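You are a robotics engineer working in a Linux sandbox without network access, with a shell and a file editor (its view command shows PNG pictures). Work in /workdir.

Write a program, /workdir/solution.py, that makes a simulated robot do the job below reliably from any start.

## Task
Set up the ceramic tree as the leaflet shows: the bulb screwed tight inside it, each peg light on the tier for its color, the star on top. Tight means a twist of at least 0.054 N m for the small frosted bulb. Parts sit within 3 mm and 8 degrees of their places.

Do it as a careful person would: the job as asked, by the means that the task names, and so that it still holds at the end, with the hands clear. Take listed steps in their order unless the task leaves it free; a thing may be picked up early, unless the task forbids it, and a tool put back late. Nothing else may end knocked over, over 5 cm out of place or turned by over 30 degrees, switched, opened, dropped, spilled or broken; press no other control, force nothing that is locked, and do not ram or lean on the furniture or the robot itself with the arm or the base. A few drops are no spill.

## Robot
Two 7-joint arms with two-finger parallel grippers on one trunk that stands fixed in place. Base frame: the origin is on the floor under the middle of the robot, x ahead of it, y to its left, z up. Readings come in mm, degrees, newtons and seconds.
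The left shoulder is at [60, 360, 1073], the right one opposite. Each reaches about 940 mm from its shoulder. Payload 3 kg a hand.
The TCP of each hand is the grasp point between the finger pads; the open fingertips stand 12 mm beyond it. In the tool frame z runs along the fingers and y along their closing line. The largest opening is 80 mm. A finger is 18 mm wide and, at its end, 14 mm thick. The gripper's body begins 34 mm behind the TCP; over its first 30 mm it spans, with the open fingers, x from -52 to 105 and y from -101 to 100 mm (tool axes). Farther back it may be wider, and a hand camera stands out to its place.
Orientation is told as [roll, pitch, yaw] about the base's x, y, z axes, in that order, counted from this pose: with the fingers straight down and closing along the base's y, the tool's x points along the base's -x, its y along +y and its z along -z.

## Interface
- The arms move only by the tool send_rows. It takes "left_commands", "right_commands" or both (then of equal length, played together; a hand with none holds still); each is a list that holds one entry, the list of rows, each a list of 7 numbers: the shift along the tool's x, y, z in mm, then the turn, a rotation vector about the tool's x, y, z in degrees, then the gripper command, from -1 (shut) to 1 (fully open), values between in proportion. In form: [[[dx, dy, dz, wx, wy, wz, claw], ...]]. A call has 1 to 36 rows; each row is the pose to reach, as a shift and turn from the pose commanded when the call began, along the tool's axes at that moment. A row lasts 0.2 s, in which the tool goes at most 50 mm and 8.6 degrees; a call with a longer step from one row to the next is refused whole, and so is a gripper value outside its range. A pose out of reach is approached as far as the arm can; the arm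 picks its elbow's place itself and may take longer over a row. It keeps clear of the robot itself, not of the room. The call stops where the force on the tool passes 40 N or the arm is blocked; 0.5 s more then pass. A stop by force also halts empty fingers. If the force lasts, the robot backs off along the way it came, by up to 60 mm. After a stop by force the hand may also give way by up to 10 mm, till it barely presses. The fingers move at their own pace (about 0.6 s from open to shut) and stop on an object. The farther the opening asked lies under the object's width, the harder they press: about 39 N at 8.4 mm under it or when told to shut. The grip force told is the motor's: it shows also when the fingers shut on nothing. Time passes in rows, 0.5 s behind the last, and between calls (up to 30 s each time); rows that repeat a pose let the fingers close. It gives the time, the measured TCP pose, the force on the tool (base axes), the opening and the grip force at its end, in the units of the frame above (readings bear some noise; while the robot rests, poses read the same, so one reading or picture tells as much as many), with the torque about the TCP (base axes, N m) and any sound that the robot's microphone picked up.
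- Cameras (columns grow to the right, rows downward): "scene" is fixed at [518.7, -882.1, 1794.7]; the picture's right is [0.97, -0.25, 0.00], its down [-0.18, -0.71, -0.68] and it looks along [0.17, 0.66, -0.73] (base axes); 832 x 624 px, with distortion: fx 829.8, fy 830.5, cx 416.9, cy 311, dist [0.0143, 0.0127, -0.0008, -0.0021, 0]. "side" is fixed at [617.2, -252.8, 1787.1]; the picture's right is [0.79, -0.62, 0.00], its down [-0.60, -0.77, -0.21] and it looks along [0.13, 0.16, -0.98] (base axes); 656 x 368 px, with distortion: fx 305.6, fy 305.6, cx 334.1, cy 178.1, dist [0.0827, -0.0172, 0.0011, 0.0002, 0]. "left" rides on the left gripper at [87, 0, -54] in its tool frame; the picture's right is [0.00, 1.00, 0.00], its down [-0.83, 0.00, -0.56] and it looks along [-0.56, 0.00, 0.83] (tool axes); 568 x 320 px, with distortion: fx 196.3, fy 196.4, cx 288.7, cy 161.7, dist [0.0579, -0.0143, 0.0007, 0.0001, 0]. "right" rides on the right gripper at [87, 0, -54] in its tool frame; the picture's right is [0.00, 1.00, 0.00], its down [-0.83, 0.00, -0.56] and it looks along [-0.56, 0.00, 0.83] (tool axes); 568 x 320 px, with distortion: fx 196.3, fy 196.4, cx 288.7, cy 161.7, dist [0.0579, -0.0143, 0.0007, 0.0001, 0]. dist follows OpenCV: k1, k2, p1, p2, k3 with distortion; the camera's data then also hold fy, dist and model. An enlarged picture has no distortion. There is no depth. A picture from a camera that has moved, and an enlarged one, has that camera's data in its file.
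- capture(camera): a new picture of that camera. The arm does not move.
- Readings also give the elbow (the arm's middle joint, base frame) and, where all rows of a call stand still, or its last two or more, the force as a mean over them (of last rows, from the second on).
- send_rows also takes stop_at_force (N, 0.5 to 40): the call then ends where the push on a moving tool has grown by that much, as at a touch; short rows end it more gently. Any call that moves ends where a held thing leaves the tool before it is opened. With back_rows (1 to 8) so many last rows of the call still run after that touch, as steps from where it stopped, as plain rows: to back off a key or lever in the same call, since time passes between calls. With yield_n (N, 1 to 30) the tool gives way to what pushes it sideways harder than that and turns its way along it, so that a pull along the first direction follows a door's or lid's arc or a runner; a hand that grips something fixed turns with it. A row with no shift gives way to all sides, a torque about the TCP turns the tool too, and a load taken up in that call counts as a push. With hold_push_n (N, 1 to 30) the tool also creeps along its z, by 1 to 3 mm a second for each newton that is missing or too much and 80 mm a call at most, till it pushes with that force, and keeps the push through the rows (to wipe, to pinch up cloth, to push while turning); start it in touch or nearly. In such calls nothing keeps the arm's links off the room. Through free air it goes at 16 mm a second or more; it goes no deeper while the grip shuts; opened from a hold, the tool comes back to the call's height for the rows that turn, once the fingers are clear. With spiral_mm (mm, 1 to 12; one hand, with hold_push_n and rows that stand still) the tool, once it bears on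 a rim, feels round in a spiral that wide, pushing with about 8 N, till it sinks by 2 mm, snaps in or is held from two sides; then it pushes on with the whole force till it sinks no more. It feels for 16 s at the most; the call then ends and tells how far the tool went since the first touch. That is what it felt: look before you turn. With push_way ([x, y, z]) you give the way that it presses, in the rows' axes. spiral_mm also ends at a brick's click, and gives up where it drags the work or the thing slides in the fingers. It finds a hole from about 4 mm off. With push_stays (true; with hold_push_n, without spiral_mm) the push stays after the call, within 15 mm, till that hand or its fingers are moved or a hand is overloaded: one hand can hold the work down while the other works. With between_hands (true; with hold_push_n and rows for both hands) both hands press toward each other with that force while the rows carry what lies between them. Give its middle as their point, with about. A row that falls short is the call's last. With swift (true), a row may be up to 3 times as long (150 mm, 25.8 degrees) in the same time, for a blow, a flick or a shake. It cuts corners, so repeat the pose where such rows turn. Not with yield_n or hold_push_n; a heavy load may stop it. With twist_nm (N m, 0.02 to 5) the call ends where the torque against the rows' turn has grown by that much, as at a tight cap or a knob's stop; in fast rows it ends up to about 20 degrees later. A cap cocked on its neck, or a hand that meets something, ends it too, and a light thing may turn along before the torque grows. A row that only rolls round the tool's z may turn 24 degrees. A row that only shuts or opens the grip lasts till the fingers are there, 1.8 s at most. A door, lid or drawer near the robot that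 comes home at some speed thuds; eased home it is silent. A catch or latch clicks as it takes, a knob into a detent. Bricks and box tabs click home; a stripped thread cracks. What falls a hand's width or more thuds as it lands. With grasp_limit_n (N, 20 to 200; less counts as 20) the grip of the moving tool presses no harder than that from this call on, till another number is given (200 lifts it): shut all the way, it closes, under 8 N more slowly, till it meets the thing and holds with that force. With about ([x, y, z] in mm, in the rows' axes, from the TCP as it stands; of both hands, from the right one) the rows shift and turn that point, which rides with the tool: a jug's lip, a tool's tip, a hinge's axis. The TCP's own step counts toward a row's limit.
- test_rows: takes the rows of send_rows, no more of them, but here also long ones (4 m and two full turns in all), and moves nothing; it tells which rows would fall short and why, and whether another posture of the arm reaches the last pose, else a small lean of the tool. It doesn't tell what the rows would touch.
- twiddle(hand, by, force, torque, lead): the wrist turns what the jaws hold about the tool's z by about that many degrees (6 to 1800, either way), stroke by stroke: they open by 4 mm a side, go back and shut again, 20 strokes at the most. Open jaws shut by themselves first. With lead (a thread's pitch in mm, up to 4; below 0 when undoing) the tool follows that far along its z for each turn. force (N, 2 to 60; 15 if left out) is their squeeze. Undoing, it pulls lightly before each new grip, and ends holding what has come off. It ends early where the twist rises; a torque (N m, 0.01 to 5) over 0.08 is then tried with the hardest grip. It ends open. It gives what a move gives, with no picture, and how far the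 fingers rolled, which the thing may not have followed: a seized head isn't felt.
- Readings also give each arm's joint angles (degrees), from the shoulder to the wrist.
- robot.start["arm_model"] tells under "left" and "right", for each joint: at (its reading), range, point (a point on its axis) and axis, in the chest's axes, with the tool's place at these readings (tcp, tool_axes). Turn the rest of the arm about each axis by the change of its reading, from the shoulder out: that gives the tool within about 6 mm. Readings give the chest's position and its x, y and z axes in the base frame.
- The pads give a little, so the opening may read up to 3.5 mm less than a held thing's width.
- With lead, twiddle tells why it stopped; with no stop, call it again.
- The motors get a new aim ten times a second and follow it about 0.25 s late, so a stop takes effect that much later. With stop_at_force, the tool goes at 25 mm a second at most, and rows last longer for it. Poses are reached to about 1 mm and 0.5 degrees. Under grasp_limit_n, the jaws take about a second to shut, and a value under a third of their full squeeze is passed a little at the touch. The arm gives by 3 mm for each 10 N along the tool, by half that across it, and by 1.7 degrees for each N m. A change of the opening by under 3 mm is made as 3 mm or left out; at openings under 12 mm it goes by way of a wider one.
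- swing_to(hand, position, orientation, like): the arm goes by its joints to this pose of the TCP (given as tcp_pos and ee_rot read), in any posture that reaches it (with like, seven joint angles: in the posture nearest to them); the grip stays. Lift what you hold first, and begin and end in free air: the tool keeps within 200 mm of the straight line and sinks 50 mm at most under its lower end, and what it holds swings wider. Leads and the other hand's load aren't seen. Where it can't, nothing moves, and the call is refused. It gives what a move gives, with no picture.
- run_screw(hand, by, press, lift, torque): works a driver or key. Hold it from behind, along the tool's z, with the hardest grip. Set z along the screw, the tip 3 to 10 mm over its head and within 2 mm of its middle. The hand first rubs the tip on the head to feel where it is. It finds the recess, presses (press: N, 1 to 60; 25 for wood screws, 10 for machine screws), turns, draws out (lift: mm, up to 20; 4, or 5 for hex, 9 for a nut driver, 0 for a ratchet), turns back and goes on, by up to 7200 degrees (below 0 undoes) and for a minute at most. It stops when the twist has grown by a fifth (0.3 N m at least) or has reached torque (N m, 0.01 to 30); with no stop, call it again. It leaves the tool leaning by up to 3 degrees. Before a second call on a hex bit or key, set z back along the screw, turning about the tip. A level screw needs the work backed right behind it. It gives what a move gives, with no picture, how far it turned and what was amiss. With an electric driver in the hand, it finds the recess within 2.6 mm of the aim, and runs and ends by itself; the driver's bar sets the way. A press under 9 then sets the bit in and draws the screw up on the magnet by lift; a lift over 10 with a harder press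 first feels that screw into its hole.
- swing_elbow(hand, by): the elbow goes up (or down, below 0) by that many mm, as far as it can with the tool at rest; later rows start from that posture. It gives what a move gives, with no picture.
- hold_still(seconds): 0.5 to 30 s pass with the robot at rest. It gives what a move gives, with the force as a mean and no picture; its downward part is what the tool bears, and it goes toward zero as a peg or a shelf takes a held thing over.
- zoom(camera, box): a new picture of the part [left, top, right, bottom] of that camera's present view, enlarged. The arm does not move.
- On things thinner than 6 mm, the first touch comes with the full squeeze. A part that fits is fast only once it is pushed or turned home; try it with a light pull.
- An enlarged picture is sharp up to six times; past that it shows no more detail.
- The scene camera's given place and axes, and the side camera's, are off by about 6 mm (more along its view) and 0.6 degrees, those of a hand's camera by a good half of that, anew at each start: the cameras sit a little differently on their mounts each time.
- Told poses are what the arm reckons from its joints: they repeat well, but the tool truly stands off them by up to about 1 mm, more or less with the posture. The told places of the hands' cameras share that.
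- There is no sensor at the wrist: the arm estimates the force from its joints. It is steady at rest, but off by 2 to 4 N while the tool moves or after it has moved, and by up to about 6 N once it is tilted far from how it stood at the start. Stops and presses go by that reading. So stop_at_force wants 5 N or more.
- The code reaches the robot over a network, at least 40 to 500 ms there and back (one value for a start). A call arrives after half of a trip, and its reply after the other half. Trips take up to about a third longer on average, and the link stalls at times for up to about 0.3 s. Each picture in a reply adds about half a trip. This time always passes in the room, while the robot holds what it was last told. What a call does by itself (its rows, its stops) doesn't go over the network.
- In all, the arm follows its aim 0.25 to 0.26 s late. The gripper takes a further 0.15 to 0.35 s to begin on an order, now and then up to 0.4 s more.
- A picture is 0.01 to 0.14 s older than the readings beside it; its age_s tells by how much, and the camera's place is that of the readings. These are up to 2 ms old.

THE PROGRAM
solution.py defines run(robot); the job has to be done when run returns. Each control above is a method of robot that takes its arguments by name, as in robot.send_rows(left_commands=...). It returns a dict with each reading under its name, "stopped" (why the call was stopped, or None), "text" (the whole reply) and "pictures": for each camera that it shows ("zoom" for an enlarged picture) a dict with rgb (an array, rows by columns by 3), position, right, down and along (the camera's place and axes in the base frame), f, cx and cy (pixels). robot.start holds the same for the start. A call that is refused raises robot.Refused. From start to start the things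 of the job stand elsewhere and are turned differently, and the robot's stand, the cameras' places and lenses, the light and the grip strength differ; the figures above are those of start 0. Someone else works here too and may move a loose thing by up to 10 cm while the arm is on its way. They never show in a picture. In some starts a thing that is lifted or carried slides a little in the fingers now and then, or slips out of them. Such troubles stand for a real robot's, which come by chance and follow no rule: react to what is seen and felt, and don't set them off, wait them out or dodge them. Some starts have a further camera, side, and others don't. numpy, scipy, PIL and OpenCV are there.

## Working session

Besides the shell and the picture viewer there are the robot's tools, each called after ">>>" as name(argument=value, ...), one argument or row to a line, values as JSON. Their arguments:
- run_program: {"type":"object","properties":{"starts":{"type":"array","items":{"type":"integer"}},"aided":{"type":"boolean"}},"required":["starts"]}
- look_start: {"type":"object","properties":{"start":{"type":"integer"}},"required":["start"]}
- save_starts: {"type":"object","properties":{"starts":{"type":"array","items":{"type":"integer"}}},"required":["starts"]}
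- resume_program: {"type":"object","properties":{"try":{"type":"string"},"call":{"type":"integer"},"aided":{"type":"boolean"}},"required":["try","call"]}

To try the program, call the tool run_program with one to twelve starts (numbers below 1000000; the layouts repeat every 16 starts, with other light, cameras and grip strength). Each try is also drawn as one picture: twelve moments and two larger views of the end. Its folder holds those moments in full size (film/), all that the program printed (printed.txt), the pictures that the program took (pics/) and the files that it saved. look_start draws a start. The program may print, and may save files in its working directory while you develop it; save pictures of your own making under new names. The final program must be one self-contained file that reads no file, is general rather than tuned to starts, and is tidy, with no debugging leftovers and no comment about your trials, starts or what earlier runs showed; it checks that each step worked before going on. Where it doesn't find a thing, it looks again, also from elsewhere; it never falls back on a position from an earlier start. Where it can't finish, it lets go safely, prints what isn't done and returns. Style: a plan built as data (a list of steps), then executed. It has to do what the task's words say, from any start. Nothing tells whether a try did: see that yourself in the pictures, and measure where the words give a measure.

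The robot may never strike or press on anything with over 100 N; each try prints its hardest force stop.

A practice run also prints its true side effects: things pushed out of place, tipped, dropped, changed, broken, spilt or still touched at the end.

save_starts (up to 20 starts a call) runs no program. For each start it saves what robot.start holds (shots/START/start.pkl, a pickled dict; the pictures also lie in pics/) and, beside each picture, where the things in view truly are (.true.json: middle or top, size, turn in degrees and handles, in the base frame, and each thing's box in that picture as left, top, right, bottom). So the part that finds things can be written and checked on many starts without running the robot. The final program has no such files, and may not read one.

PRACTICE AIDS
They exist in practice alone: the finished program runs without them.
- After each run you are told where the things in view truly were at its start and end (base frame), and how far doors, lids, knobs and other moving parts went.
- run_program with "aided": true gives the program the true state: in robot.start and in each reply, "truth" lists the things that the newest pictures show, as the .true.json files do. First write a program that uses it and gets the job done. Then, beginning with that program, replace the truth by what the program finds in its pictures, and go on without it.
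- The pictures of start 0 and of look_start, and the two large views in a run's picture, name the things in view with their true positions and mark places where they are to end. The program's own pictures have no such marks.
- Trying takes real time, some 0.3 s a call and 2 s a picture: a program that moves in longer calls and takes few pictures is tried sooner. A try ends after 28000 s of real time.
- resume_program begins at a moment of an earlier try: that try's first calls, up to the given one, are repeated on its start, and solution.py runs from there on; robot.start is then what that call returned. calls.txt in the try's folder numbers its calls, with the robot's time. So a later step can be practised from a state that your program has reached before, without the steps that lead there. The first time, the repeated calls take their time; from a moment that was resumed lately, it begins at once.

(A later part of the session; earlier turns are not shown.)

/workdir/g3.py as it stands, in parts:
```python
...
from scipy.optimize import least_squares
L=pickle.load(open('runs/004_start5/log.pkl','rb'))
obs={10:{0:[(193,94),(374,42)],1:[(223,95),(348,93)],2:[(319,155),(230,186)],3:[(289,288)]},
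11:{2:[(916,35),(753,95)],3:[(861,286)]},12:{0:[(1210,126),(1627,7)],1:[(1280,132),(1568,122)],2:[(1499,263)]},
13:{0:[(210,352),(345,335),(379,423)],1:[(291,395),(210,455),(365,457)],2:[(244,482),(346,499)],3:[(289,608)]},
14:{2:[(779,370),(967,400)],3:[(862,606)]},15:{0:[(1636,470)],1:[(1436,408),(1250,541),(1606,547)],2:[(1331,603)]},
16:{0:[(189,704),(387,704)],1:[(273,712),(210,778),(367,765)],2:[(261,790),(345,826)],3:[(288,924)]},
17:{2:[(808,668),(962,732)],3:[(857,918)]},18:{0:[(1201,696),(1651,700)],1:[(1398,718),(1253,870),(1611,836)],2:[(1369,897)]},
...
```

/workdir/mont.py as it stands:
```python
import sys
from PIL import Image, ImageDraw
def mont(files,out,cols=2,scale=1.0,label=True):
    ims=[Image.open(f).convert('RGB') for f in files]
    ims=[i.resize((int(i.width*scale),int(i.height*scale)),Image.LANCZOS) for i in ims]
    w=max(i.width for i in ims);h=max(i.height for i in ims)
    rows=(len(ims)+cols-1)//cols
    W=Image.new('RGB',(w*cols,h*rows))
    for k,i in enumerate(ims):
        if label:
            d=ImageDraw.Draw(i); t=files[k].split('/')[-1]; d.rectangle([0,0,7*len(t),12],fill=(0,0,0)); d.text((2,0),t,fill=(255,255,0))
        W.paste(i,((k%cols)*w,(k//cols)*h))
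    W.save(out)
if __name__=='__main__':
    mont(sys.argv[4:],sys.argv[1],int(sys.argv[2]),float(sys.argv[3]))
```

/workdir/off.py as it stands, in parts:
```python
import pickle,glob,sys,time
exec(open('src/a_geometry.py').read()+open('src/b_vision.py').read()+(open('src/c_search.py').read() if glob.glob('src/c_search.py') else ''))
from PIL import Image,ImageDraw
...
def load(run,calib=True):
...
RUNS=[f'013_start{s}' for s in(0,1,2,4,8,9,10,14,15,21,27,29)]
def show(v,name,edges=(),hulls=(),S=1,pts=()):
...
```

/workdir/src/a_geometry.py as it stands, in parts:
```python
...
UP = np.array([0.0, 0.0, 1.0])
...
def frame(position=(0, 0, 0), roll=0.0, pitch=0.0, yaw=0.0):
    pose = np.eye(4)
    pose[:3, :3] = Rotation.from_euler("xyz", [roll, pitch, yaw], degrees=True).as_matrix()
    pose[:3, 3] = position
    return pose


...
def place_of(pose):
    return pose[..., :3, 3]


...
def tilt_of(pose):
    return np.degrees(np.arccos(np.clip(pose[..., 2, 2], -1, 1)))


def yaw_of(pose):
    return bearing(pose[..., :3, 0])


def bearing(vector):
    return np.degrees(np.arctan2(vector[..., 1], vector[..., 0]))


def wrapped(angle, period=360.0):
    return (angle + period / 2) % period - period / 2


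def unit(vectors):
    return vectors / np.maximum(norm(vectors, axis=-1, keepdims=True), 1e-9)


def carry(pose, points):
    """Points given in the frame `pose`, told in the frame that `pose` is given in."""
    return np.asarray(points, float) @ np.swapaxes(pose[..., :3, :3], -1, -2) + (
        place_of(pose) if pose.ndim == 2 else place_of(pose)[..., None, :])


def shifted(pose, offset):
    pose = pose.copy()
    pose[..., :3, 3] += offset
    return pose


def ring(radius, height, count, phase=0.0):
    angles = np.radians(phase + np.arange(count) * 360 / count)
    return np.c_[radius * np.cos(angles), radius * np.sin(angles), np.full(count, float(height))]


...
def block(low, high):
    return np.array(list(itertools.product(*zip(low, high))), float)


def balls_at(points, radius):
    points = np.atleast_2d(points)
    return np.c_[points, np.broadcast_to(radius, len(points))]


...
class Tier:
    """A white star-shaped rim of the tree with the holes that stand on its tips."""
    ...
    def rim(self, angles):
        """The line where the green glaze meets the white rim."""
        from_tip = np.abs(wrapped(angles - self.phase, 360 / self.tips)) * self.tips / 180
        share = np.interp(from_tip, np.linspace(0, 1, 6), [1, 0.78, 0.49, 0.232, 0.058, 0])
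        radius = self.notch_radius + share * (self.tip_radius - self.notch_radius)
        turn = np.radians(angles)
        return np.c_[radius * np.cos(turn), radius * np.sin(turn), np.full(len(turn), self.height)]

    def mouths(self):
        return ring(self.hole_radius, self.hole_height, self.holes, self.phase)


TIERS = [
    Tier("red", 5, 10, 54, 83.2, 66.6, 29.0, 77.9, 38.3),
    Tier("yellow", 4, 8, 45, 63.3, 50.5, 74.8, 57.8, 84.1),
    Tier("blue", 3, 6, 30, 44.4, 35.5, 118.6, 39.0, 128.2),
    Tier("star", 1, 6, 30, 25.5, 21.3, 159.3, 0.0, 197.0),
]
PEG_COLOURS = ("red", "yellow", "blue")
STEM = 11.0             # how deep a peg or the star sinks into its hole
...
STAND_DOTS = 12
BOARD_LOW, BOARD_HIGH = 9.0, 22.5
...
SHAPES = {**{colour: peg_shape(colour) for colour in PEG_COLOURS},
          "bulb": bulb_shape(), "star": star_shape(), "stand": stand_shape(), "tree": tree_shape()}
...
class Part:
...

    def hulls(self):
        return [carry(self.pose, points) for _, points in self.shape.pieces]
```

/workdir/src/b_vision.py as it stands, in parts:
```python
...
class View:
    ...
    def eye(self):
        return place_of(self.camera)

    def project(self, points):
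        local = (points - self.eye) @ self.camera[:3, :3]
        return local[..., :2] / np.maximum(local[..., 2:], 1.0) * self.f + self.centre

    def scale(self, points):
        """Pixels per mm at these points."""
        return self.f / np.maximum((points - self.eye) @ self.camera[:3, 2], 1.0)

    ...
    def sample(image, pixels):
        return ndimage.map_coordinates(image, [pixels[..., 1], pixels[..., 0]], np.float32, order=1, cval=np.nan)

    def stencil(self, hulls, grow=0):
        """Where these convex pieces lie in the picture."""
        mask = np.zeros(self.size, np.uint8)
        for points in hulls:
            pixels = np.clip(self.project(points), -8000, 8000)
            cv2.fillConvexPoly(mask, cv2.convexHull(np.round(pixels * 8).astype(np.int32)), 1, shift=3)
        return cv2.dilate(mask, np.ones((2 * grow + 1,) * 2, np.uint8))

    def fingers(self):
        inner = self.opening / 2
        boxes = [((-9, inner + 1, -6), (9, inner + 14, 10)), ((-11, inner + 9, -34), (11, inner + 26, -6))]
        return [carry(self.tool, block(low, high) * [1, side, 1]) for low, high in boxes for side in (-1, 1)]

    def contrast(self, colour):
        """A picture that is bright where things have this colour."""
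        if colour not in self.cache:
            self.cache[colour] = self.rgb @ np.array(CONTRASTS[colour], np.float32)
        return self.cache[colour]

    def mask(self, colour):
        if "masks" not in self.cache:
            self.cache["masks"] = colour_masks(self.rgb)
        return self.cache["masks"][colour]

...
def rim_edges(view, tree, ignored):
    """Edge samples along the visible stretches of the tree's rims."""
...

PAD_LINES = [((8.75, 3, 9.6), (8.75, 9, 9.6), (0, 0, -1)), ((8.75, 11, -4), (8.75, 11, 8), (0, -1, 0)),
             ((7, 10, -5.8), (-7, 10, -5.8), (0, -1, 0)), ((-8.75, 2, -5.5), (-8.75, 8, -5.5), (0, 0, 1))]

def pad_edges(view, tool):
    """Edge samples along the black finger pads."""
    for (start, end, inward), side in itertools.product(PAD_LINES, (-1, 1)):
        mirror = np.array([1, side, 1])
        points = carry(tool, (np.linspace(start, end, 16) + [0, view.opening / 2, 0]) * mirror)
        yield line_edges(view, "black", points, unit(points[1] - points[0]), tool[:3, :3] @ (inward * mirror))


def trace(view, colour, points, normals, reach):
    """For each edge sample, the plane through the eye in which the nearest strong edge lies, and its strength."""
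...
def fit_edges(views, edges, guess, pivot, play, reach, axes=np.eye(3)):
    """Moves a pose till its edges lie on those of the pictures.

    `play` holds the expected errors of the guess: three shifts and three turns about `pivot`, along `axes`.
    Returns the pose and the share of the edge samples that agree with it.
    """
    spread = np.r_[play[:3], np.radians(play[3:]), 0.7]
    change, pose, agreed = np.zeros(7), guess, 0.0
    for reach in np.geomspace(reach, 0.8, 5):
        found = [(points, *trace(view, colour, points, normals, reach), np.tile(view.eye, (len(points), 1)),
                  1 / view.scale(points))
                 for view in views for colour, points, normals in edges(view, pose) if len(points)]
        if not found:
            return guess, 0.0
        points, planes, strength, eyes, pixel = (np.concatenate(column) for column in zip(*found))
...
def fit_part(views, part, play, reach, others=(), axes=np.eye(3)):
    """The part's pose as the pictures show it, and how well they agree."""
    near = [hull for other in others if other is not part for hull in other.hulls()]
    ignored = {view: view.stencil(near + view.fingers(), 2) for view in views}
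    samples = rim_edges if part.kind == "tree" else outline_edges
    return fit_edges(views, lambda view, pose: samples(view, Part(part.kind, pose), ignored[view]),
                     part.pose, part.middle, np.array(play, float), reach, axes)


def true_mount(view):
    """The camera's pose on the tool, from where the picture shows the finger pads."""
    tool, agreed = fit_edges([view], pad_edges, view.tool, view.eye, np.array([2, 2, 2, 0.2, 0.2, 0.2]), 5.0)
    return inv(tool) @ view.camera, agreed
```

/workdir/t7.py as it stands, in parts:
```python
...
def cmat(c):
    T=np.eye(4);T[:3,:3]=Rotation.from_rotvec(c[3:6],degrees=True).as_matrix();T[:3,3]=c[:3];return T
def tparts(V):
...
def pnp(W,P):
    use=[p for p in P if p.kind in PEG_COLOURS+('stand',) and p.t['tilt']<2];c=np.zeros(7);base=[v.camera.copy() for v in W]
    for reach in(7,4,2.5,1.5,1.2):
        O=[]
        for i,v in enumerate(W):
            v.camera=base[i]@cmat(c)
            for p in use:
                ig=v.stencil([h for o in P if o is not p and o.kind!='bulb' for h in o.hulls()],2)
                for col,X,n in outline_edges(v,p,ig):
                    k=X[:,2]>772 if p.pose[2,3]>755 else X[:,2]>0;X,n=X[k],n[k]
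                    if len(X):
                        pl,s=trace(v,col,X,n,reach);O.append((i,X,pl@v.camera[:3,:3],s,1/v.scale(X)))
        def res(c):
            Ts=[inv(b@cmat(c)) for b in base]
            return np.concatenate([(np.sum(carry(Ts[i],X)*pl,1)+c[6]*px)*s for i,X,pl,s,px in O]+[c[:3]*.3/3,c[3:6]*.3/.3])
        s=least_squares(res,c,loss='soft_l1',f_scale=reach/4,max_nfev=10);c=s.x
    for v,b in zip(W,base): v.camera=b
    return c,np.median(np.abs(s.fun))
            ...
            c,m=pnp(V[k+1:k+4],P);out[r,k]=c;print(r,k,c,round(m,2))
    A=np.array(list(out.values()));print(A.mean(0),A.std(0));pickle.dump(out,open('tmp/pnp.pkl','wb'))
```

```bash
cd /workdir && python3 - <<'E'
s=open('src/b_vision.py').read()
a=s.index('PAD_LINES = ');b=s.index('def pad_edges')
s=s[:a]+'''PAD_LINES = [((8.75, 3, 9.82), (8.75, 8, 9.82), (0, 0, -1)), ((8.75, 9.15, -4), (8.75, 9.15, 8), (0, -1, 0)),
             ((7, 7.64, -5.8), (-7, 7.64, -5.8), (0, -1, 0)), ((-8.75, 2, -5.18), (-8.75, 7, -5.18), (0, 0, 1))]


'''+s[b:]
a=s.index('def true_mount')
s=s[:a]+'''def lattice(*spans):
    """All points of a grid; each span is (half width, step)."""
    return np.array(list(itertools.product(*(np.arange(-half, half + 0.01, step) for half, step in spans))))


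def best_shift(views, edges, pose, offsets, gap):
    """Of the given shifts of a pose, the one whose edges meet the most contrast: (score, shifted pose)."""
    score = np.zeros(len(offsets))
    for view in views:
        for colour, points, normals in edges(view, pose):
            pixels, image = view.project(points + offsets[:, None]), view.contrast(colour)
            step = normals * gap * view.scale(points)[:, None]
            fall = view.sample(image, pixels - step) - view.sample(image, pixels + step)
            score += np.tanh(np.nan_to_num(fall) / 0.6).sum(1)
    return score.max(), shifted(pose, offsets[np.argmax(score)])


def true_mount(view):
    """The camera's pose on the tool, from where the picture shows the finger pads, and how well they agree."""
    sight = unit(place_of(view.tool) - view.eye)
    axes = np.array([view.tool[:3, 1], np.cross(sight, view.tool[:3, 1]), sight])
    _, tool = best_shift([view], pad_edges, view.tool, lattice((9, 0.6), (9, 0.6), (12, 2)) @ axes, 0.6)
    tool, agreed = fit_edges([view], pad_edges, tool, view.eye, np.array([3, 3, 3, 0.22, 0.22, 0.22]), 1.5)
    return inv(tool) @ view.camera, agreed
'''
s=s.replace("spread = np.r_[play[:3], np.radians(play[3:]), 0.7]","spread = np.r_[play[:3], np.radians(play[3:]), 0.3]")
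open('src/b_vision.py','w').write(s)
E
cat > t9.py <<'E'
from t7 import *
pn=pickle.load(open('tmp/pnp.pkl','rb'));D=[]
t0=time.time()
for r in RUNS:
    V=load(r)
    for k in(0,4):
        v=V[k];c=np.r_[v.corr[:3,3],Rotation.from_matrix(v.corr[:3,:3]).as_rotvec(degrees=True)];D.append(np.r_[c-pn[r,k][:6],v.q])
D=np.array(D);print(D.mean(0),D.std(0),np.abs(D).max(0),D[:,6],(time.time()-t0)/24)
E
python3 t9.py
cat > t10.py <<'E'
from t7 import *
import off
pn=pickle.load(open('tmp/pnp.pkl','rb'))
G=[]
for r in RUNS:
    V=load(r,False);t=[p for p in tparts(V) if p.kind=='tree'][0]
    for v in V[5:8]: v.base=v.camera@cmat(pn[r,4])
    G.append((V[5:8],np.r_[place_of(t.pose),yaw_of(t.pose)]))
V=load('004_start5',False)[10:34]
for v in V: v.base=v.camera.copy()
G.append((V,np.array([780.7,361.8,759,3.])))
src=open('g3.py').read();exec(src[src.index('obs='):src.index('def cor')])
n=len(G);KN=np.array([.78,.49,.232,.058])
x=np.r_[np.array([[t.tip_radius,t.notch_radius,t.height,t.hole_radius,t.hole_height] for t in TIERS]).ravel(),np.concatenate([g[1] for g in G]),[-.7,1.1,.5,0,0,0]]
x0=x.copy()
def setm(x):
    for t,p in zip(TIERS,x[:20].reshape(4,5)): t.tip_radius,t.notch_radius,t.height,t.hole_radius,t.hole_height=p
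    TIERS[3].hole_radius=0
    for k,(W,_) in enumerate(G):
        for v in W: v.camera=v.base@cmat(x[-6:]) if k==n-1 else v.base
    return [frame(p[:3],yaw=p[3]) for p in x[20:-6].reshape(n,4)]
for reach in(3,2,1.2,1):
    T=setm(x);O=[]
    for k,(W,_) in enumerate(G):
        for v in W:
            for ti,(col,X,nr) in zip((3,2,1,0),rim_edges(v,Part('tree',T[k]),np.zeros(v.size,np.uint8))):
                if len(X)<2: continue
                pl,s=trace(v,col,X,nr,reach);O.append((k,v,ti,bearing(carry(inv(T[k]),X)),pl@v.camera[:3,:3],s))
    def res(x):
        T=setm(x);out=[np.sum(carry(inv(v.camera)@T[k],TIERS[ti].rim(a))*pl,1)*s for k,v,ti,a,pl,s in O]
        for i,d in obs.items():
            v=V[i-10]
            for t,pts in d.items():
                H=carry(T[-1],TIERS[t].mouths());uv=v.project(H)
                for u in pts:
                    u=np.array([u[0]%568,u[1]%319]);j=np.argmin(norm(uv-u,axis=1));out.append((uv[j]-u)/v.scale(H[j]))
        return np.concatenate(out+[(x[20:-6].reshape(n,4)[:,2]-759)*3,[x[18]]])
    s=least_squares(res,x,loss='soft_l1',f_scale=.2,max_nfev=4);x=s.x
    print(reach,np.median(np.abs(s.fun)),x[-6:])
print(x[:20].reshape(4,5));print((x-x0)[20:-6].reshape(n,4).T)
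E
time python3 t10.py
```

```text
[ 0.46  0.18  0.02 -0.01 -0.06 -0.06  0.98] [0.99 0.94 0.78 0.2  0.17 0.09 0.05] [2.45 1.86 1.87 0.35 0.4  0.34 1.  ] [1.   0.78 1.   0.99 1.   1.   1.   0.91 1.   1.   0.97 0.91 1.   0.99 1.   1.   1.   0.98 0.9  1.   1.   1.   1.   1.  ] 0.15912631154060364
3 0.4006759645296185 [-0.67  1.07  0.86 -0.16 -0.46 -0.47]
2 0.39335866689233256 [-0.67  1.07  0.86 -0.16 -0.46 -0.47]
1.2 0.38202090100887 [-0.67  1.07  0.86 -0.16 -0.46 -0.47]
1 0.3777291569720793 [-0.67  1.07  0.86 -0.16 -0.46 -0.47]
[[ 83.22  66.69  29.15  77.89  38.29]
 [ 63.54  50.87  74.93  57.82  84.09]
 [ 44.59  35.67 118.84  39.03 128.18]
 [ 25.55  21.36 159.65  -0.   196.99]]
[[ 0.73 -0.61  0.85  0.66  0.68 -0.83  0.68 -0.44  0.46 -0.56  0.62 -0.3   0.  ]
 [ 0.43  0.7  -0.26  0.61  0.01  0.33  0.07  1.04  0.34  0.69 -0.26 -0.85 -0.17]
 [ 0.41 -0.31  0.23  0.24  0.22 -0.44  0.23  0.03  0.03 -0.08  0.08 -0.31  0.42]
 [ 0.05 -0.04  0.2   0.04  0.06 -0.    0.02 -0.2  -0.18 -0.17 -0.1   0.18 -0.04]]
real	0m6.067s
user	0m7.078s
sys	0m0.196s
```

```bash
cd /workdir && python3 - <<'E'
s=open('t10.py').read()
s=s.replace("""    s=least_squares(res,x,loss='soft_l1',f_scale=.2,max_nfev=4);x=s.x
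    print(reach,np.median(np.abs(s.fun)),x[-6:])""","""    r=res(x);J=np.array([(res(x+e*.01)-r)/.01 for e in np.eye(len(x))]).T;d=np.zeros(len(x))
    for _ in range(15):
        w=1/(1+((r+J@d)/max(.25,reach/4))**2);d=-np.linalg.solve(J.T@(J*w[:,None])+1e-6*np.eye(len(x)),J.T@(w*r))
    x=x+d;print(reach,np.median(np.abs(res(x))),x[-6:])""").replace("(3,2,1.2,1)","(3,2,1.2,1,1)")
s+='''
r=res(x);k=0
for kk,v,ti,a,pl,s in O:
    if kk==n-1 and ti==0: print(v.e['tag'],round(np.median(r[k:k+len(a)]),2),end=' | ')
    k+=len(a)
print(np.std(r[k:-14]))
'''
open('t10.py','w').write(s)
E
time python3 t10.py
```

```text
3 0.14624313634455177 [-0.79  2.36  0.16  0.15 -0.15 -0.06]
2 0.12723719372726805 [-0.81  2.15  0.21  0.13 -0.14 -0.07]
1.2 0.12347001827458826 [-0.79  2.02  0.22  0.12 -0.14 -0.07]
1 0.12283348712293218 [-0.8   2.01  0.21  0.12 -0.14 -0.07]
1 0.12280795262636701 [-0.8   2.01  0.21  0.12 -0.14 -0.08]
[[ 83.6   66.86  28.37  78.27  36.37]
 [ 63.69  50.89  74.3   57.96  83.06]
 [ 44.78  35.73 118.21  39.08 126.95]
 [ 25.71  21.49 159.21   0.   195.94]]
[[ 1.34 -0.59  1.48  1.15  1.53 -1.15  1.48 -0.11  1.63 -0.25  1.79 -0.36  0.07]
 [ 0.8   1.03 -0.14  0.85  0.    0.62  0.53  1.64  0.78  1.62 -0.21 -1.11 -0.15]
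 [ 0.81 -0.72  0.17  0.46 -0.01 -0.69 -0.02 -0.29 -0.91 -0.47 -0.61  0.14  0.95]
 [ 0.35  0.22  0.36  0.29  0.16  0.16 -0.03 -0.25 -0.45 -0.26 -0.56  0.46 -0.05]]
t0_35 0.0 | t0_35 0.05 | t50_35 -0.11 | t50_35 -0.04 | t-50_35 -0.09 | t-50_35 0.08 | t0_10 -1.21 | t0_10 -1.04 | t0_60 -0.03 | t0_60 -0.13 | t0_60 0.04 | t-60_60 -0.11 | t-60_60 0.02 | t-60_60 0.01 | t-90_20 0.11 | t-90_20 0.29 | t90_20 0.13 | t90_20 0.2 | 1.5790551295414028
real	0m6.320s
user	0m7.109s
sys	0m0.220s
```

```bash
cd /workdir && cat >> t10.py <<'E'
h=r[k:-14].reshape(-1,2);print(np.median(np.abs(h),0),np.median(h,0),np.sort(norm(h,axis=1))[-8:])
j=0
for i,d in obs.items():
    m=sum(len(p) for p in d.values());print(i,h[j:j+m].mean(0),end=' ');j+=m
E
python3 t10.py | tail -3
```

```text
t0_35 0.0 | t0_35 0.05 | t50_35 -0.11 | t50_35 -0.04 | t-50_35 -0.09 | t-50_35 0.08 | t0_10 -1.21 | t0_10 -1.04 | t0_60 -0.03 | t0_60 -0.13 | t0_60 0.04 | t-60_60 -0.11 | t-60_60 0.02 | t-60_60 0.01 | t-90_20 0.11 | t-90_20 0.29 | t90_20 0.13 | t90_20 0.2 | 1.5790551295414028
[0.26 0.3 ] [0.08 0.01] [ 1.51  1.53  1.64  1.65  1.93  2.36 14.18 14.43]
10 [ 0.05 -0.17] 11 [ 0.13 -0.49] 12 [ 0.21 -0.54] 13 [-0.07 -0.45] 14 [-0.22 -0.86] 15 [-0.13 -0.27] 16 [-0.28  0.2 ] 17 [0.25 0.48] 18 [-0.19  0.17] 22 [0.95 1.63] 23 [0.24 0.1 ] 24 [1.7  2.49] 25 [0.2  0.16] 26 [0.16 0.05] 27 [-0.1   0.23] 33 [-0.17 -0.57] 30 [0.49 0.67] 
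```

```bash
cd /workdir && python3 - <<'E'
s=open('src/a_geometry.py').read()
a=s.index('TIERS = [');b=s.index('PEG_COLOURS')
s=s[:a]+'''TIERS = [
    Tier("red", 5, 10, 54, 83.6, 66.9, 29.1, 78.2, 37.4),
    Tier("yellow", 4, 8, 45, 63.7, 50.9, 75.0, 58.0, 83.7),
    Tier("blue", 3, 6, 30, 44.8, 35.7, 118.9, 39.1, 127.7),
    Tier("star", 1, 6, 30, 25.7, 21.5, 159.9, 0.0, 196.7),
]
'''+s[b:]
s=s.replace('''    def hulls(self):
        return [carry(self.pose, points) for _, points in self.shape.pieces]
''','''    def hulls(self):
        return [carry(self.pose, points) for _, points in self.shape.pieces]


def hulls_of(parts):
    return [hull for part in parts for hull in part.hulls()]
''')
open('src/a_geometry.py','w').write(s)
s=open('src/b_vision.py').read()
s=s.replace("near = [hull for other in others if other is not part for hull in other.hulls()]","near = hulls_of(other for other in others if other is not part)")
open('src/b_vision.py','w').write(s)
E
cat > src/c_search.py <<'E'


# ------------------------------------------------------------------------------------------------ searching

LOOKS_LIKE = {"yellow": ("yellow", "star", "bulb"), "brass": ("yellow", "star"), "white": ("stand", "tree"),
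              "red": ("red",), "blue": ("blue",), "black": ("tree",)}
UPRIGHT_PLAY = (4, 4, 4, 0, 0, 0)
FREE_PLAY = (4, 4, 4, 12, 12, 0)


class Evidence:
    """What some pictures tell about new parts, given the parts that are known already."""

    def __init__(self, views, known):
        self.views = views
        self.stencils = [(part.kind, view, view.stencil(part.hulls(), 2)) for part in known for view in views]
        self.stencils += [("fingers", view, view.stencil(view.fingers(), 3)) for view in views]

    def covered(self, view, kinds=None):
        layers = [mask for kind, owner, mask in self.stencils if owner is view and (kinds is None or kind in kinds)]
        return np.max(layers, axis=0) if layers else np.zeros(view.size, np.uint8)

    def support(self, colour, balls):
        """How fully the balls lie in patches of the colour (0 to 1), and in how many pictures that could be told."""
        total, count = np.zeros(balls.shape[:-1]), np.zeros(balls.shape[:-1])
        for view in self.views:
            pixels = view.project(balls[..., :3])
            fill = view.sample(view.thickness(colour), pixels) / view.scale(balls[..., :3]) / balls[..., 3]
            telling = view.sample(self.covered(view, LOOKS_LIKE[colour]), pixels) == 0
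            telling &= (view.sample(self.covered(view), pixels) == 0) | (fill > 0.3)
            total += np.where(telling, np.minimum(fill, 1), 0)
            count += telling
        return total, count

    def score(self, shape, poses):
        """How well the shape at each of the poses is borne out (0 to 1)."""
        scores = []
        for colour, cores in shape.cores:
            centres = carry(poses, cores[:, :3])
            balls = np.concatenate([centres, np.broadcast_to(cores[:, 3:], centres.shape[:-1] + (1,))], axis=-1)
            total, count = (values.mean(-1) for values in self.support(colour, balls))
            scores.append(total / (np.maximum(count, min(2, len(self.views))) + 0.15))
        return np.min(scores, axis=0)

    def seeds(self, shape, heights):
        """Places where the thickest spot of such a shape may be."""
        colour, cores = shape.cores[0]
        radius, places = cores[:, 3].max(), []
        for view in self.views:
            thickness = view.thickness(colour)
            crest = (thickness > 0.93 * ndimage.maximum_filter(thickness, 5)) & (thickness > 1.5)
            rows, columns = np.nonzero(crest & (self.covered(view, LOOKS_LIKE[colour]) == 0))
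            _, chosen = np.unique(rows // 3 * 10000 + columns // 3, return_index=True)
            rows, columns = rows[chosen], columns[chosen]
            rays = view.rays(np.c_[columns, rows])
            points = view.eye + rays[:, None] * ((heights - view.eye[2]) / rays[:, 2:])[..., None]
            size = thickness[rows, columns][:, None] / view.scale(points) / radius
            places.append(points[(size > 0.55) & (size < 2.4) & (rays[:, 2:] < 0)])
        places = np.vstack(places)
        total, count = self.support(colour, balls_at(places, radius))
        merit = total / (np.maximum(count, 2) + 0.5)
        order = np.argsort(-merit)
        order = order[merit[order] > 0.4]
        _, chosen = np.unique(np.round(places[order] / 3), axis=0, return_index=True)
        return places[order[np.sort(chosen)]]


def attitudes(kind):
    """The ways a part may stand or lie, each with a small handicap if it is an unusual one."""
    if kind == "stand":
        return np.eye(4)[None], np.zeros(1)
    spins = range(0, 180, 15) if kind == "star" else [0]
    options = [(frame(yaw=spin), 0.0) for spin in spins]
    for tilt, handicap in ((30, 0.1), (60, 0.1), (90, 0.03), (105, 0.05)):
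        options += [(frame(pitch=tilt, yaw=way) @ frame(yaw=90), handicap) for way in range(0, 360, 15)]
    poses, handicaps = zip(*options)
    return np.array(poses), np.array(handicaps)


def search(kind, count, views, known, heights):
    """Up to `count` parts of this kind in the pictures, with their thickest spot at one of the heights."""
    shape, found = SHAPES[kind], []
    turns, handicaps = attitudes(kind)
    while len(found) < count:
        evidence = Evidence(views, known + found)
        seeds = evidence.seeds(shape, heights)[:12000 // len(turns)]
        if not len(seeds):
            break
        poses = np.repeat((turns @ frame(-shape.middle * UP))[None], len(seeds), axis=0)
        poses = shifted(poses, seeds[:, None])
        scores = evidence.score(shape, poses) - handicaps
        part = Part(kind, poses[np.unravel_index(np.argmax(scores), scores.shape)])
        if scores.max() < 0.5:
            break
        play = UPRIGHT_PLAY if part.upright else FREE_PLAY
        play = play[:5] + (12 if kind == "star" else 0,)
        part.pose, _ = fit_part(views, part, play, 3.5, known + found, part.pose[:3, :3])
        found.append(part)
    return found


def hole_darkness(views, tree):
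    """How dark the places of the tree's holes are against the glaze round them."""
    total = 0.0
    for view, tier in itertools.product(views, TIERS[:3]):
        mouths = carry(tree, tier.mouths())
        mouths = mouths[np.sum(unit(mouths - place_of(tree) - tier.hole_height * UP) * unit(view.eye - mouths), 1) > -0.1]
        light = view.rgb[..., 1]
        inside = view.sample(light, view.project(mouths[:, None] + ring(1, -1, 4))).mean(1)
        around = view.sample(light, view.project(mouths[:, None] + ring(5.3, 0, 10)))
        total += np.nansum(np.clip(1 - inside / (np.sort(around, axis=1)[:, 2] + 0.01), 0, 0.5))
    return total


def search_tree(views, foot_heights, known):
    """The tree, found by its green body and then by its rims; None if the pictures don't show it."""
    eyes = np.mean([view.eye for view in views], axis=0)
    spots = lattice((500, 10), (700, 10), (0, 1)) + [eyes[0] + 200, eyes[1], np.mean(foot_heights)]
    body = np.vstack([ring(45, 45, 6), ring(30, 90, 5), ring(15, 135, 4), [[0, 0, 175]]])
    seen = np.array([view.sample(cv2.blur(view.mask("green").astype(np.float32), (15, 15)),
                                 view.project(spots[:, None] + body)) for view in views])
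    green = np.nansum(seen, axis=(0, 2)) / (np.isfinite(seen).sum((0, 2)) + len(body))
    if green.max() < 0.2:
        return None
    spot = spots[green > 0.9 * green.max()].mean(0)
    views = [views[k] for k in np.argsort(-np.nansum(seen[:, np.argmax(green)], axis=1))[:3]]
    offsets = np.vstack([lattice((24, 3), (24, 3), (0, 1)) + (height - spot[2]) * UP for height in foot_heights])

    def edges(view, pose):
        for colour, points, normals in rim_edges(view, Part("tree", pose), np.zeros(view.size, np.uint8)):
            yield colour, points[::3], normals[::3]

    _, pose = max((best_shift(views, edges, frame(spot, yaw=yaw), offsets, 2.5) for yaw in range(0, 180, 5)),
                  key=lambda result: result[0])
    pose, agreed = fit_part(views, Part("tree", pose), (4, 4, 4, 0, 0, 4), 3.5, known)
    pose = max((pose, pose @ frame(yaw=180)), key=lambda option: hole_darkness(views, option))
    return Part("tree", pose) if agreed > 0.45 else None


def dots_turn(views, stand):
    """The stand's pose, turned so that one of its red dots lies on its x axis."""
    def redness(turn):
        dots = carry(stand, ring(55.3, 20, STAND_DOTS, turn))
        return sum(np.nansum(view.sample(view.contrast("red"), view.project(dots)).clip(0, 0.4)) for view in views)

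    return stand @ frame(yaw=max(np.arange(0, 360 / STAND_DOTS, 0.5), key=redness))


class Ground:
    """The table top and the wooden boards on it, from what the pictures show between the parts."""
    CELL = 2.0

    def __init__(self, views, parts, height):
        self.height = height
        middles = np.array([part.middle for part in parts])
        self.corner = middles[:, :2].min(0) - 220
        counts = ((middles[:, :2].max(0) + 220 - self.corner) / self.CELL).astype(int)
        cells = self.corner + self.CELL * np.stack(np.mgrid[:counts[0], :counts[1]], axis=-1)
        evidence = Evidence(views, parts)

        def share(colour, rise):
            points = np.dstack([cells, np.full(counts, height + rise)])
            votes = np.array([view.sample(np.where(evidence.covered(view), np.nan, view.mask(colour)),
                                          view.project(points)) for view in views])
            told = np.isfinite(votes).sum(0)
            return np.where(told > 0, np.nansum(votes, axis=0) / np.maximum(told, 1), np.nan)

        self.top = self.outline(share("table", 0) > 0.6)
        self.boards = []
        wood = ndimage.binary_opening(share("wood", BOARD_LOW) > 0.7, iterations=2) & (self.top > 3)
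        labels, count = ndimage.label(wood)
        for label in range(1, count + 1):
            if np.sum(labels == label) * self.CELL ** 2 > 3000:
                self.add_board(cells[labels == label], parts)
        self.balls = np.vstack([np.zeros((0, 4))] + [self.board_balls(*board) for board in self.boards])

    def outline(self, bare):
        """For each cell, how far it lies inside the table's edge."""
        labels, _ = ndimage.label(ndimage.binary_opening(bare, iterations=4))
        largest = labels == np.argmax(np.bincount(labels[labels > 0]))
        top = cv2.fillConvexPoly(np.zeros(bare.shape, np.uint8), cv2.convexHull(cv2.findNonZero(np.uint8(largest))), 1)
        return ndimage.distance_transform_edt(np.pad(top, 1))[1:-1, 1:-1] * self.CELL

    def add_board(self, cells, parts):
        """A flat board with its raised piece: the star's block on the tree's board, else the pegs' block."""
        middle, size, turn = cv2.minAreaRect(cells.astype(np.float32))
        pose = frame([*middle, self.height], yaw=turn + (90 if size[0] < size[1] else 0))
        half = np.array([max(size), min(size)]) / 2 + 1
        self.boards.append((pose, half, BOARD_LOW))
        trees = [carry(inv(pose), part.middle) for part in parts if part.kind == "tree"]
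        if trees and np.all(np.abs(trees[0][:2]) < half):
            self.boards.append((pose @ frame([-np.sign(trees[0][0]) * (half[0] - 31), 0, 0]), (21, 83), BOARD_HIGH))
        else:
            self.boards.append((pose, half - 13, BOARD_HIGH))

    @staticmethod
    def board_balls(pose, half, top):
        def grid(inset, step):
            spans = [np.linspace(inset - side, side - inset, int(2 * side / step) + 2) for side in half]
            return np.array([(x, y, top - inset) for x in spans[0] for y in spans[1]])

        edge = grid(2, 3.0)
        edge = edge[np.any(np.abs(edge[:, :2]) > np.array(half) - 2.1, axis=1)]
        return np.vstack([balls_at(carry(pose, edge), 2.6), balls_at(carry(pose, grid(8, 8.0)), 8.5)])

    def inside(self, points):
        """How far the points lie inside the table's edge."""
        cells = (np.atleast_2d(points)[:, :2] - self.corner) / self.CELL
        return ndimage.map_coordinates(self.top, cells.T, order=1)
E
cat > t11.py <<'E'
from t7 import *
outs=[]
for r in (RUNS if len(sys.argv)<2 else [f'013_start{s}' for s in sys.argv[1].split(',')]):
    V=load(r);P=tparts(V);W=[v for v in V if v.e['tag']=='wide'];t0=time.time()
    K=search('stand',1,W,[],np.arange(640,940,3.));z=K[0].pose[2,3];t1=time.time()
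    K[0].pose=dots_turn(W,K[0].pose)
    tr=search_tree(W,[z+9],K);K.append(tr);t2=time.time()
    for kind,n,hs in(('star',1,np.arange(2,60,1.5)),('bulb',1,np.arange(6,45,1.5)),('red',5,np.arange(2,45,1.5)),('yellow',4,np.arange(2,45,1.5)),('blue',3,np.arange(2,45,1.5))):
        K+=search(kind,n,W,K,z+hs)
    t3=time.time();g=Ground(W,K,z);msg=[];E=[]
    for p in P:
        c=[k for k in K if k.kind==p.kind]
        if not c: msg.append(f'MISS {p.kind}');continue
        H={'stand':24,'tree':98.5,'star':29.5,'bulb':26.5}.get(p.kind,19.5)
        k=min(c,key=lambda k:norm(carry(k.pose,H*UP)-p.t['centre']));d=carry(k.pose,H*UP)-p.t['centre'];dt=tilt_of(k.pose)-p.t['tilt'];E.append(d)
        dy=wrapped(yaw_of(k.pose)-p.t['yaw'],{'stand':30,'tree':360,'star':180}.get(p.kind,1e-3))
        if norm(d)>3 or abs(dt)>4 or abs(dy)>2: msg.append(f'{p.kind} {p.t["centre"]} {d} tilt {p.t["tilt"]} {dt:.0f} yaw {dy:.1f}')
    print(r,len(K),len(P),'z%.1f'%z,'t %.1f %.1f %.1f %.1f'%(t1-t0,t2-t1,t3-t2,time.time()-t3),np.median(E,0),[(np.round(np.array(b[1])*2).tolist()) for b in g.boards],*msg,sep=' | ')
    bh=[carry(b[0],block((-b[1][0],-b[1][1],b[2]),(b[1][0],b[1][1],b[2]))) for b in g.boards]
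    edge=np.argwhere((g.top>0)&(g.top<2.5))[::5]*2+g.corner
    for i in(1,4): outs.append(show(W[i],f'{r[9:]}_{i}',hulls=hulls_of(K)+bh,pts=np.c_[edge,np.full(len(edge),z)]))
mont(outs,'tmp/m.png',4,.85)
E
python3 t11.py
```

```text
013_start0 | 16 | 16 | z746.7 | t 0.2 0.6 1.4 0.1 | [0.15 0.71 0.69] | [[291.0, 222.0], [42, 166], [221.0, 171.0], [195.0, 145.0], [126.0, 51.0], [100.0, 25.0]] | stand [854.0, 13.0, 774.0] [ 1.79  1.45 -3.29] tilt 0 0 yaw 0.0 | red [851.0, -75.0, 756.0] [ 1.82  2.23 -2.49] tilt 95 -4 yaw -0.0
013_start1 | 16 | 16 | z752.2 | t 0.2 0.6 1.3 0.2 | [1.01 0.41 2.31] | [[291.0, 222.0], [42, 166], [216.0, 168.0], [190.0, 142.0]] | red [649.0, -37.0, 769.0] [ 1.78 -0.26  3.02] tilt 0 0 yaw 0.0 | red [725.0, -220.0, 780.0] [0.89 0.4  3.84] tilt 0 0 yaw -0.0 | yellow [775.0, -220.0, 780.0] [0.42 0.35 4.65] tilt 0 0 yaw -0.0 | blue [644.0, -8.0, 769.0] [0.55 0.12 3.41] tilt 0 0 yaw -0.0 | blue [658.0, -91.0, 769.0] [1.68 0.13 2.84] tilt 0 0 yaw 0.0 | blue [775.0, -270.0, 780.0] [0.94 0.65 3.19] tilt 0 4 yaw 0.0
013_start2 | 16 | 16 | z749.8 | t 0.2 0.6 1.4 0.1 | [ 1.23 -0.75  1.77] | [[290.0, 220.0], [42, 166], [221.0, 172.0], [195.0, 146.0]] | red [746.0, -168.0, 780.0] [ 0.81 -0.76  2.79] tilt 0 0 yaw -0.0 | yellow [663.0, -55.0, 756.0] [-45.74 -98.22  14.82] tilt 93 -93 yaw -0.0 | star [627.0, 239.0, 791.0] [  38.24 -294.22  -48.98] tilt 0 0 yaw -6.7
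013_start4 | 16 | 16 | z750.1 | t 0.2 0.6 1.3 0.1 | [-0.67 -0.19  1.06] | [[291.0, 221.0], [42, 166], [218.0, 170.0], [192.0, 144.0]] | red [559.0, 12.0, 769.0] [-0.3  -1.    3.25] tilt 0 0 yaw -0.0
013_start8 | 16 | 16 | z747.0 | t 0.2 0.6 1.3 0.1 | [-0.33 -0.08  0.56] | [[292.0, 222.0], [42, 166], [222.0, 170.0], [196.0, 144.0]] | stand [856.0, -1.0, 774.0] [ 1.25 -0.08 -2.96] tilt 0 0 yaw 0.0
013_start9 | 16 | 16 | z747.7 | t 0.2 0.6 1.3 0.1 | [ 1.11 -0.24  0.51] | [[293.0, 221.0], [42, 166], [222.0, 170.0], [196.0, 144.0]] | stand [865.0, -87.0, 774.0] [ 2.56 -0.3  -2.26] tilt 0 0 yaw 0.5 | red [758.0, -204.0, 756.0] [ 4.58  7.01 -1.71] tilt 87 -58 yaw 0.0
013_start10 | 16 | 16 | z747.8 | t 0.3 0.5 1.3 0.1 | [ 0.55 -0.39  0.17] | [[292.0, 221.0], [42, 166], [221.0, 171.0], [195.0, 145.0]]
013_start14 | 16 | 16 | z750.1 | t 0.2 0.6 1.4 0.1 | [ 0.59 -0.77  0.38] | [[289.0, 220.0], [42, 166], [220.0, 170.0], [194.0, 144.0]] | red [898.0, -121.0, 769.0] [ 0.62 -1.    3.  ] tilt 0 0 yaw -0.0 | red [716.0, -53.0, 769.0] [ 1.08 -1.19  2.98] tilt 0 0 yaw 0.0 | red [725.0, -170.0, 780.0] [ 0.87 -0.68  3.68] tilt 0 0 yaw -0.0 | yellow [775.0, -170.0, 780.0] [ 0.56 -0.72  4.05] tilt 0 0 yaw -0.0 | yellow [725.0, -220.0, 780.0] [ 0.82 -0.49  3.87] tilt 0 0 yaw -0.0 | blue [674.0, -48.0, 769.0] [ 1.32 -1.15  3.  ] tilt 0 0 yaw -0.0 | blue [775.0, -220.0, 780.0] [ 0.86 -0.68  3.39] tilt 0 0 yaw -0.0
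013_start15 | 16 | 16 | z751.0 | t 0.2 0.6 1.4 0.1 | [-0.05 -0.17  2.1 ] | [[290.0, 220.0], [42, 166], [220.0, 170.0], [194.0, 144.0]]
013_start21 | 16 | 16 | z750.0 | t 0.2 0.5 1.3 0.1 | [-1.29  1.59  2.41] | [[288.0, 221.0], [42, 166], [220.0, 168.0], [194.0, 142.0]] | red [872.0, -47.0, 769.0] [-1.95  1.86  2.44] tilt 0 0 yaw -0.0 | red [886.0, -77.0, 769.0] [-1.9   1.78  2.28] tilt 0 0 yaw -0.0 | red [614.0, -217.0, 769.0] [-1.05  1.59  3.01] tilt 0 0 yaw 0.0 | red [725.0, -120.0, 780.0] [-1.52  1.59  2.63] tilt 0 0 yaw -0.0 | yellow [667.0, 69.0, 769.0] [-1.29  1.24  2.58] tilt 0 0 yaw -0.0 | yellow [775.0, -120.0, 780.0] [-1.62  1.67  2.55] tilt 0 0 yaw -0.0 | yellow [580.0, -113.0, 769.0] [-0.82  1.47  2.85] tilt 0 0 yaw -0.0 | yellow [725.0, -170.0, 780.0] [-1.32  1.7   2.38] tilt 0 0 yaw -0.0 | blue [692.0, -223.0, 769.0] [-1.31  1.89  2.84] tilt 0 0 yaw -0.0 | blue [775.0, -170.0, 780.0] [-1.47  1.75  2.48] tilt 0 0 yaw -0.0
013_start27 | 16 | 16 | z750.6 | t 0.2 0.5 1.3 0.1 | [ 0.14 -0.7   2.81] | [[290.0, 220.0], [42, 166], [218.0, 168.0], [192.0, 142.0], [126.0, 52.0], [100.0, 26.0]] | red [725.0, -170.0, 780.0] [0.45 0.08 3.93] tilt 0 0 yaw -0.0 | yellow [822.0, -287.0, 769.0] [1.09 0.74 3.23] tilt 0 0 yaw -0.0 | yellow [775.0, -170.0, 780.0] [-0.29  0.1   5.55] tilt 0 0 yaw -0.0 | yellow [718.0, -67.0, 769.0] [-0.32 -0.85  3.01] tilt 0 0 yaw -0.0 | yellow [725.0, -220.0, 780.0] [1.   0.56 3.41] tilt 0 0 yaw -0.0 | blue [763.0, -37.0, 769.0] [-0.27 -0.81  3.14] tilt 0 0 yaw 0.0 | blue [804.0, -57.0, 769.0] [-0.73 -0.75  3.51] tilt 0 0 yaw -0.0 | blue [775.0, -220.0, 780.0] [0.17 0.3  4.82] tilt 0 0 yaw -0.0
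013_start29 | 16 | 16 | z750.1 | t 0.2 0.5 1.4 0.1 | [0.31 1.   1.52] | [[291.0, 221.0], [42, 166], [221.0, 170.0], [195.0, 144.0]] | yellow [783.0, -153.0, 780.0] [-45.81 -52.88   1.87] tilt 0 0 yaw -0.0 | star [608.0, 278.0, 791.0] [ 175.63 -429.28  -21.98] tilt 0 0 yaw -61.6
```

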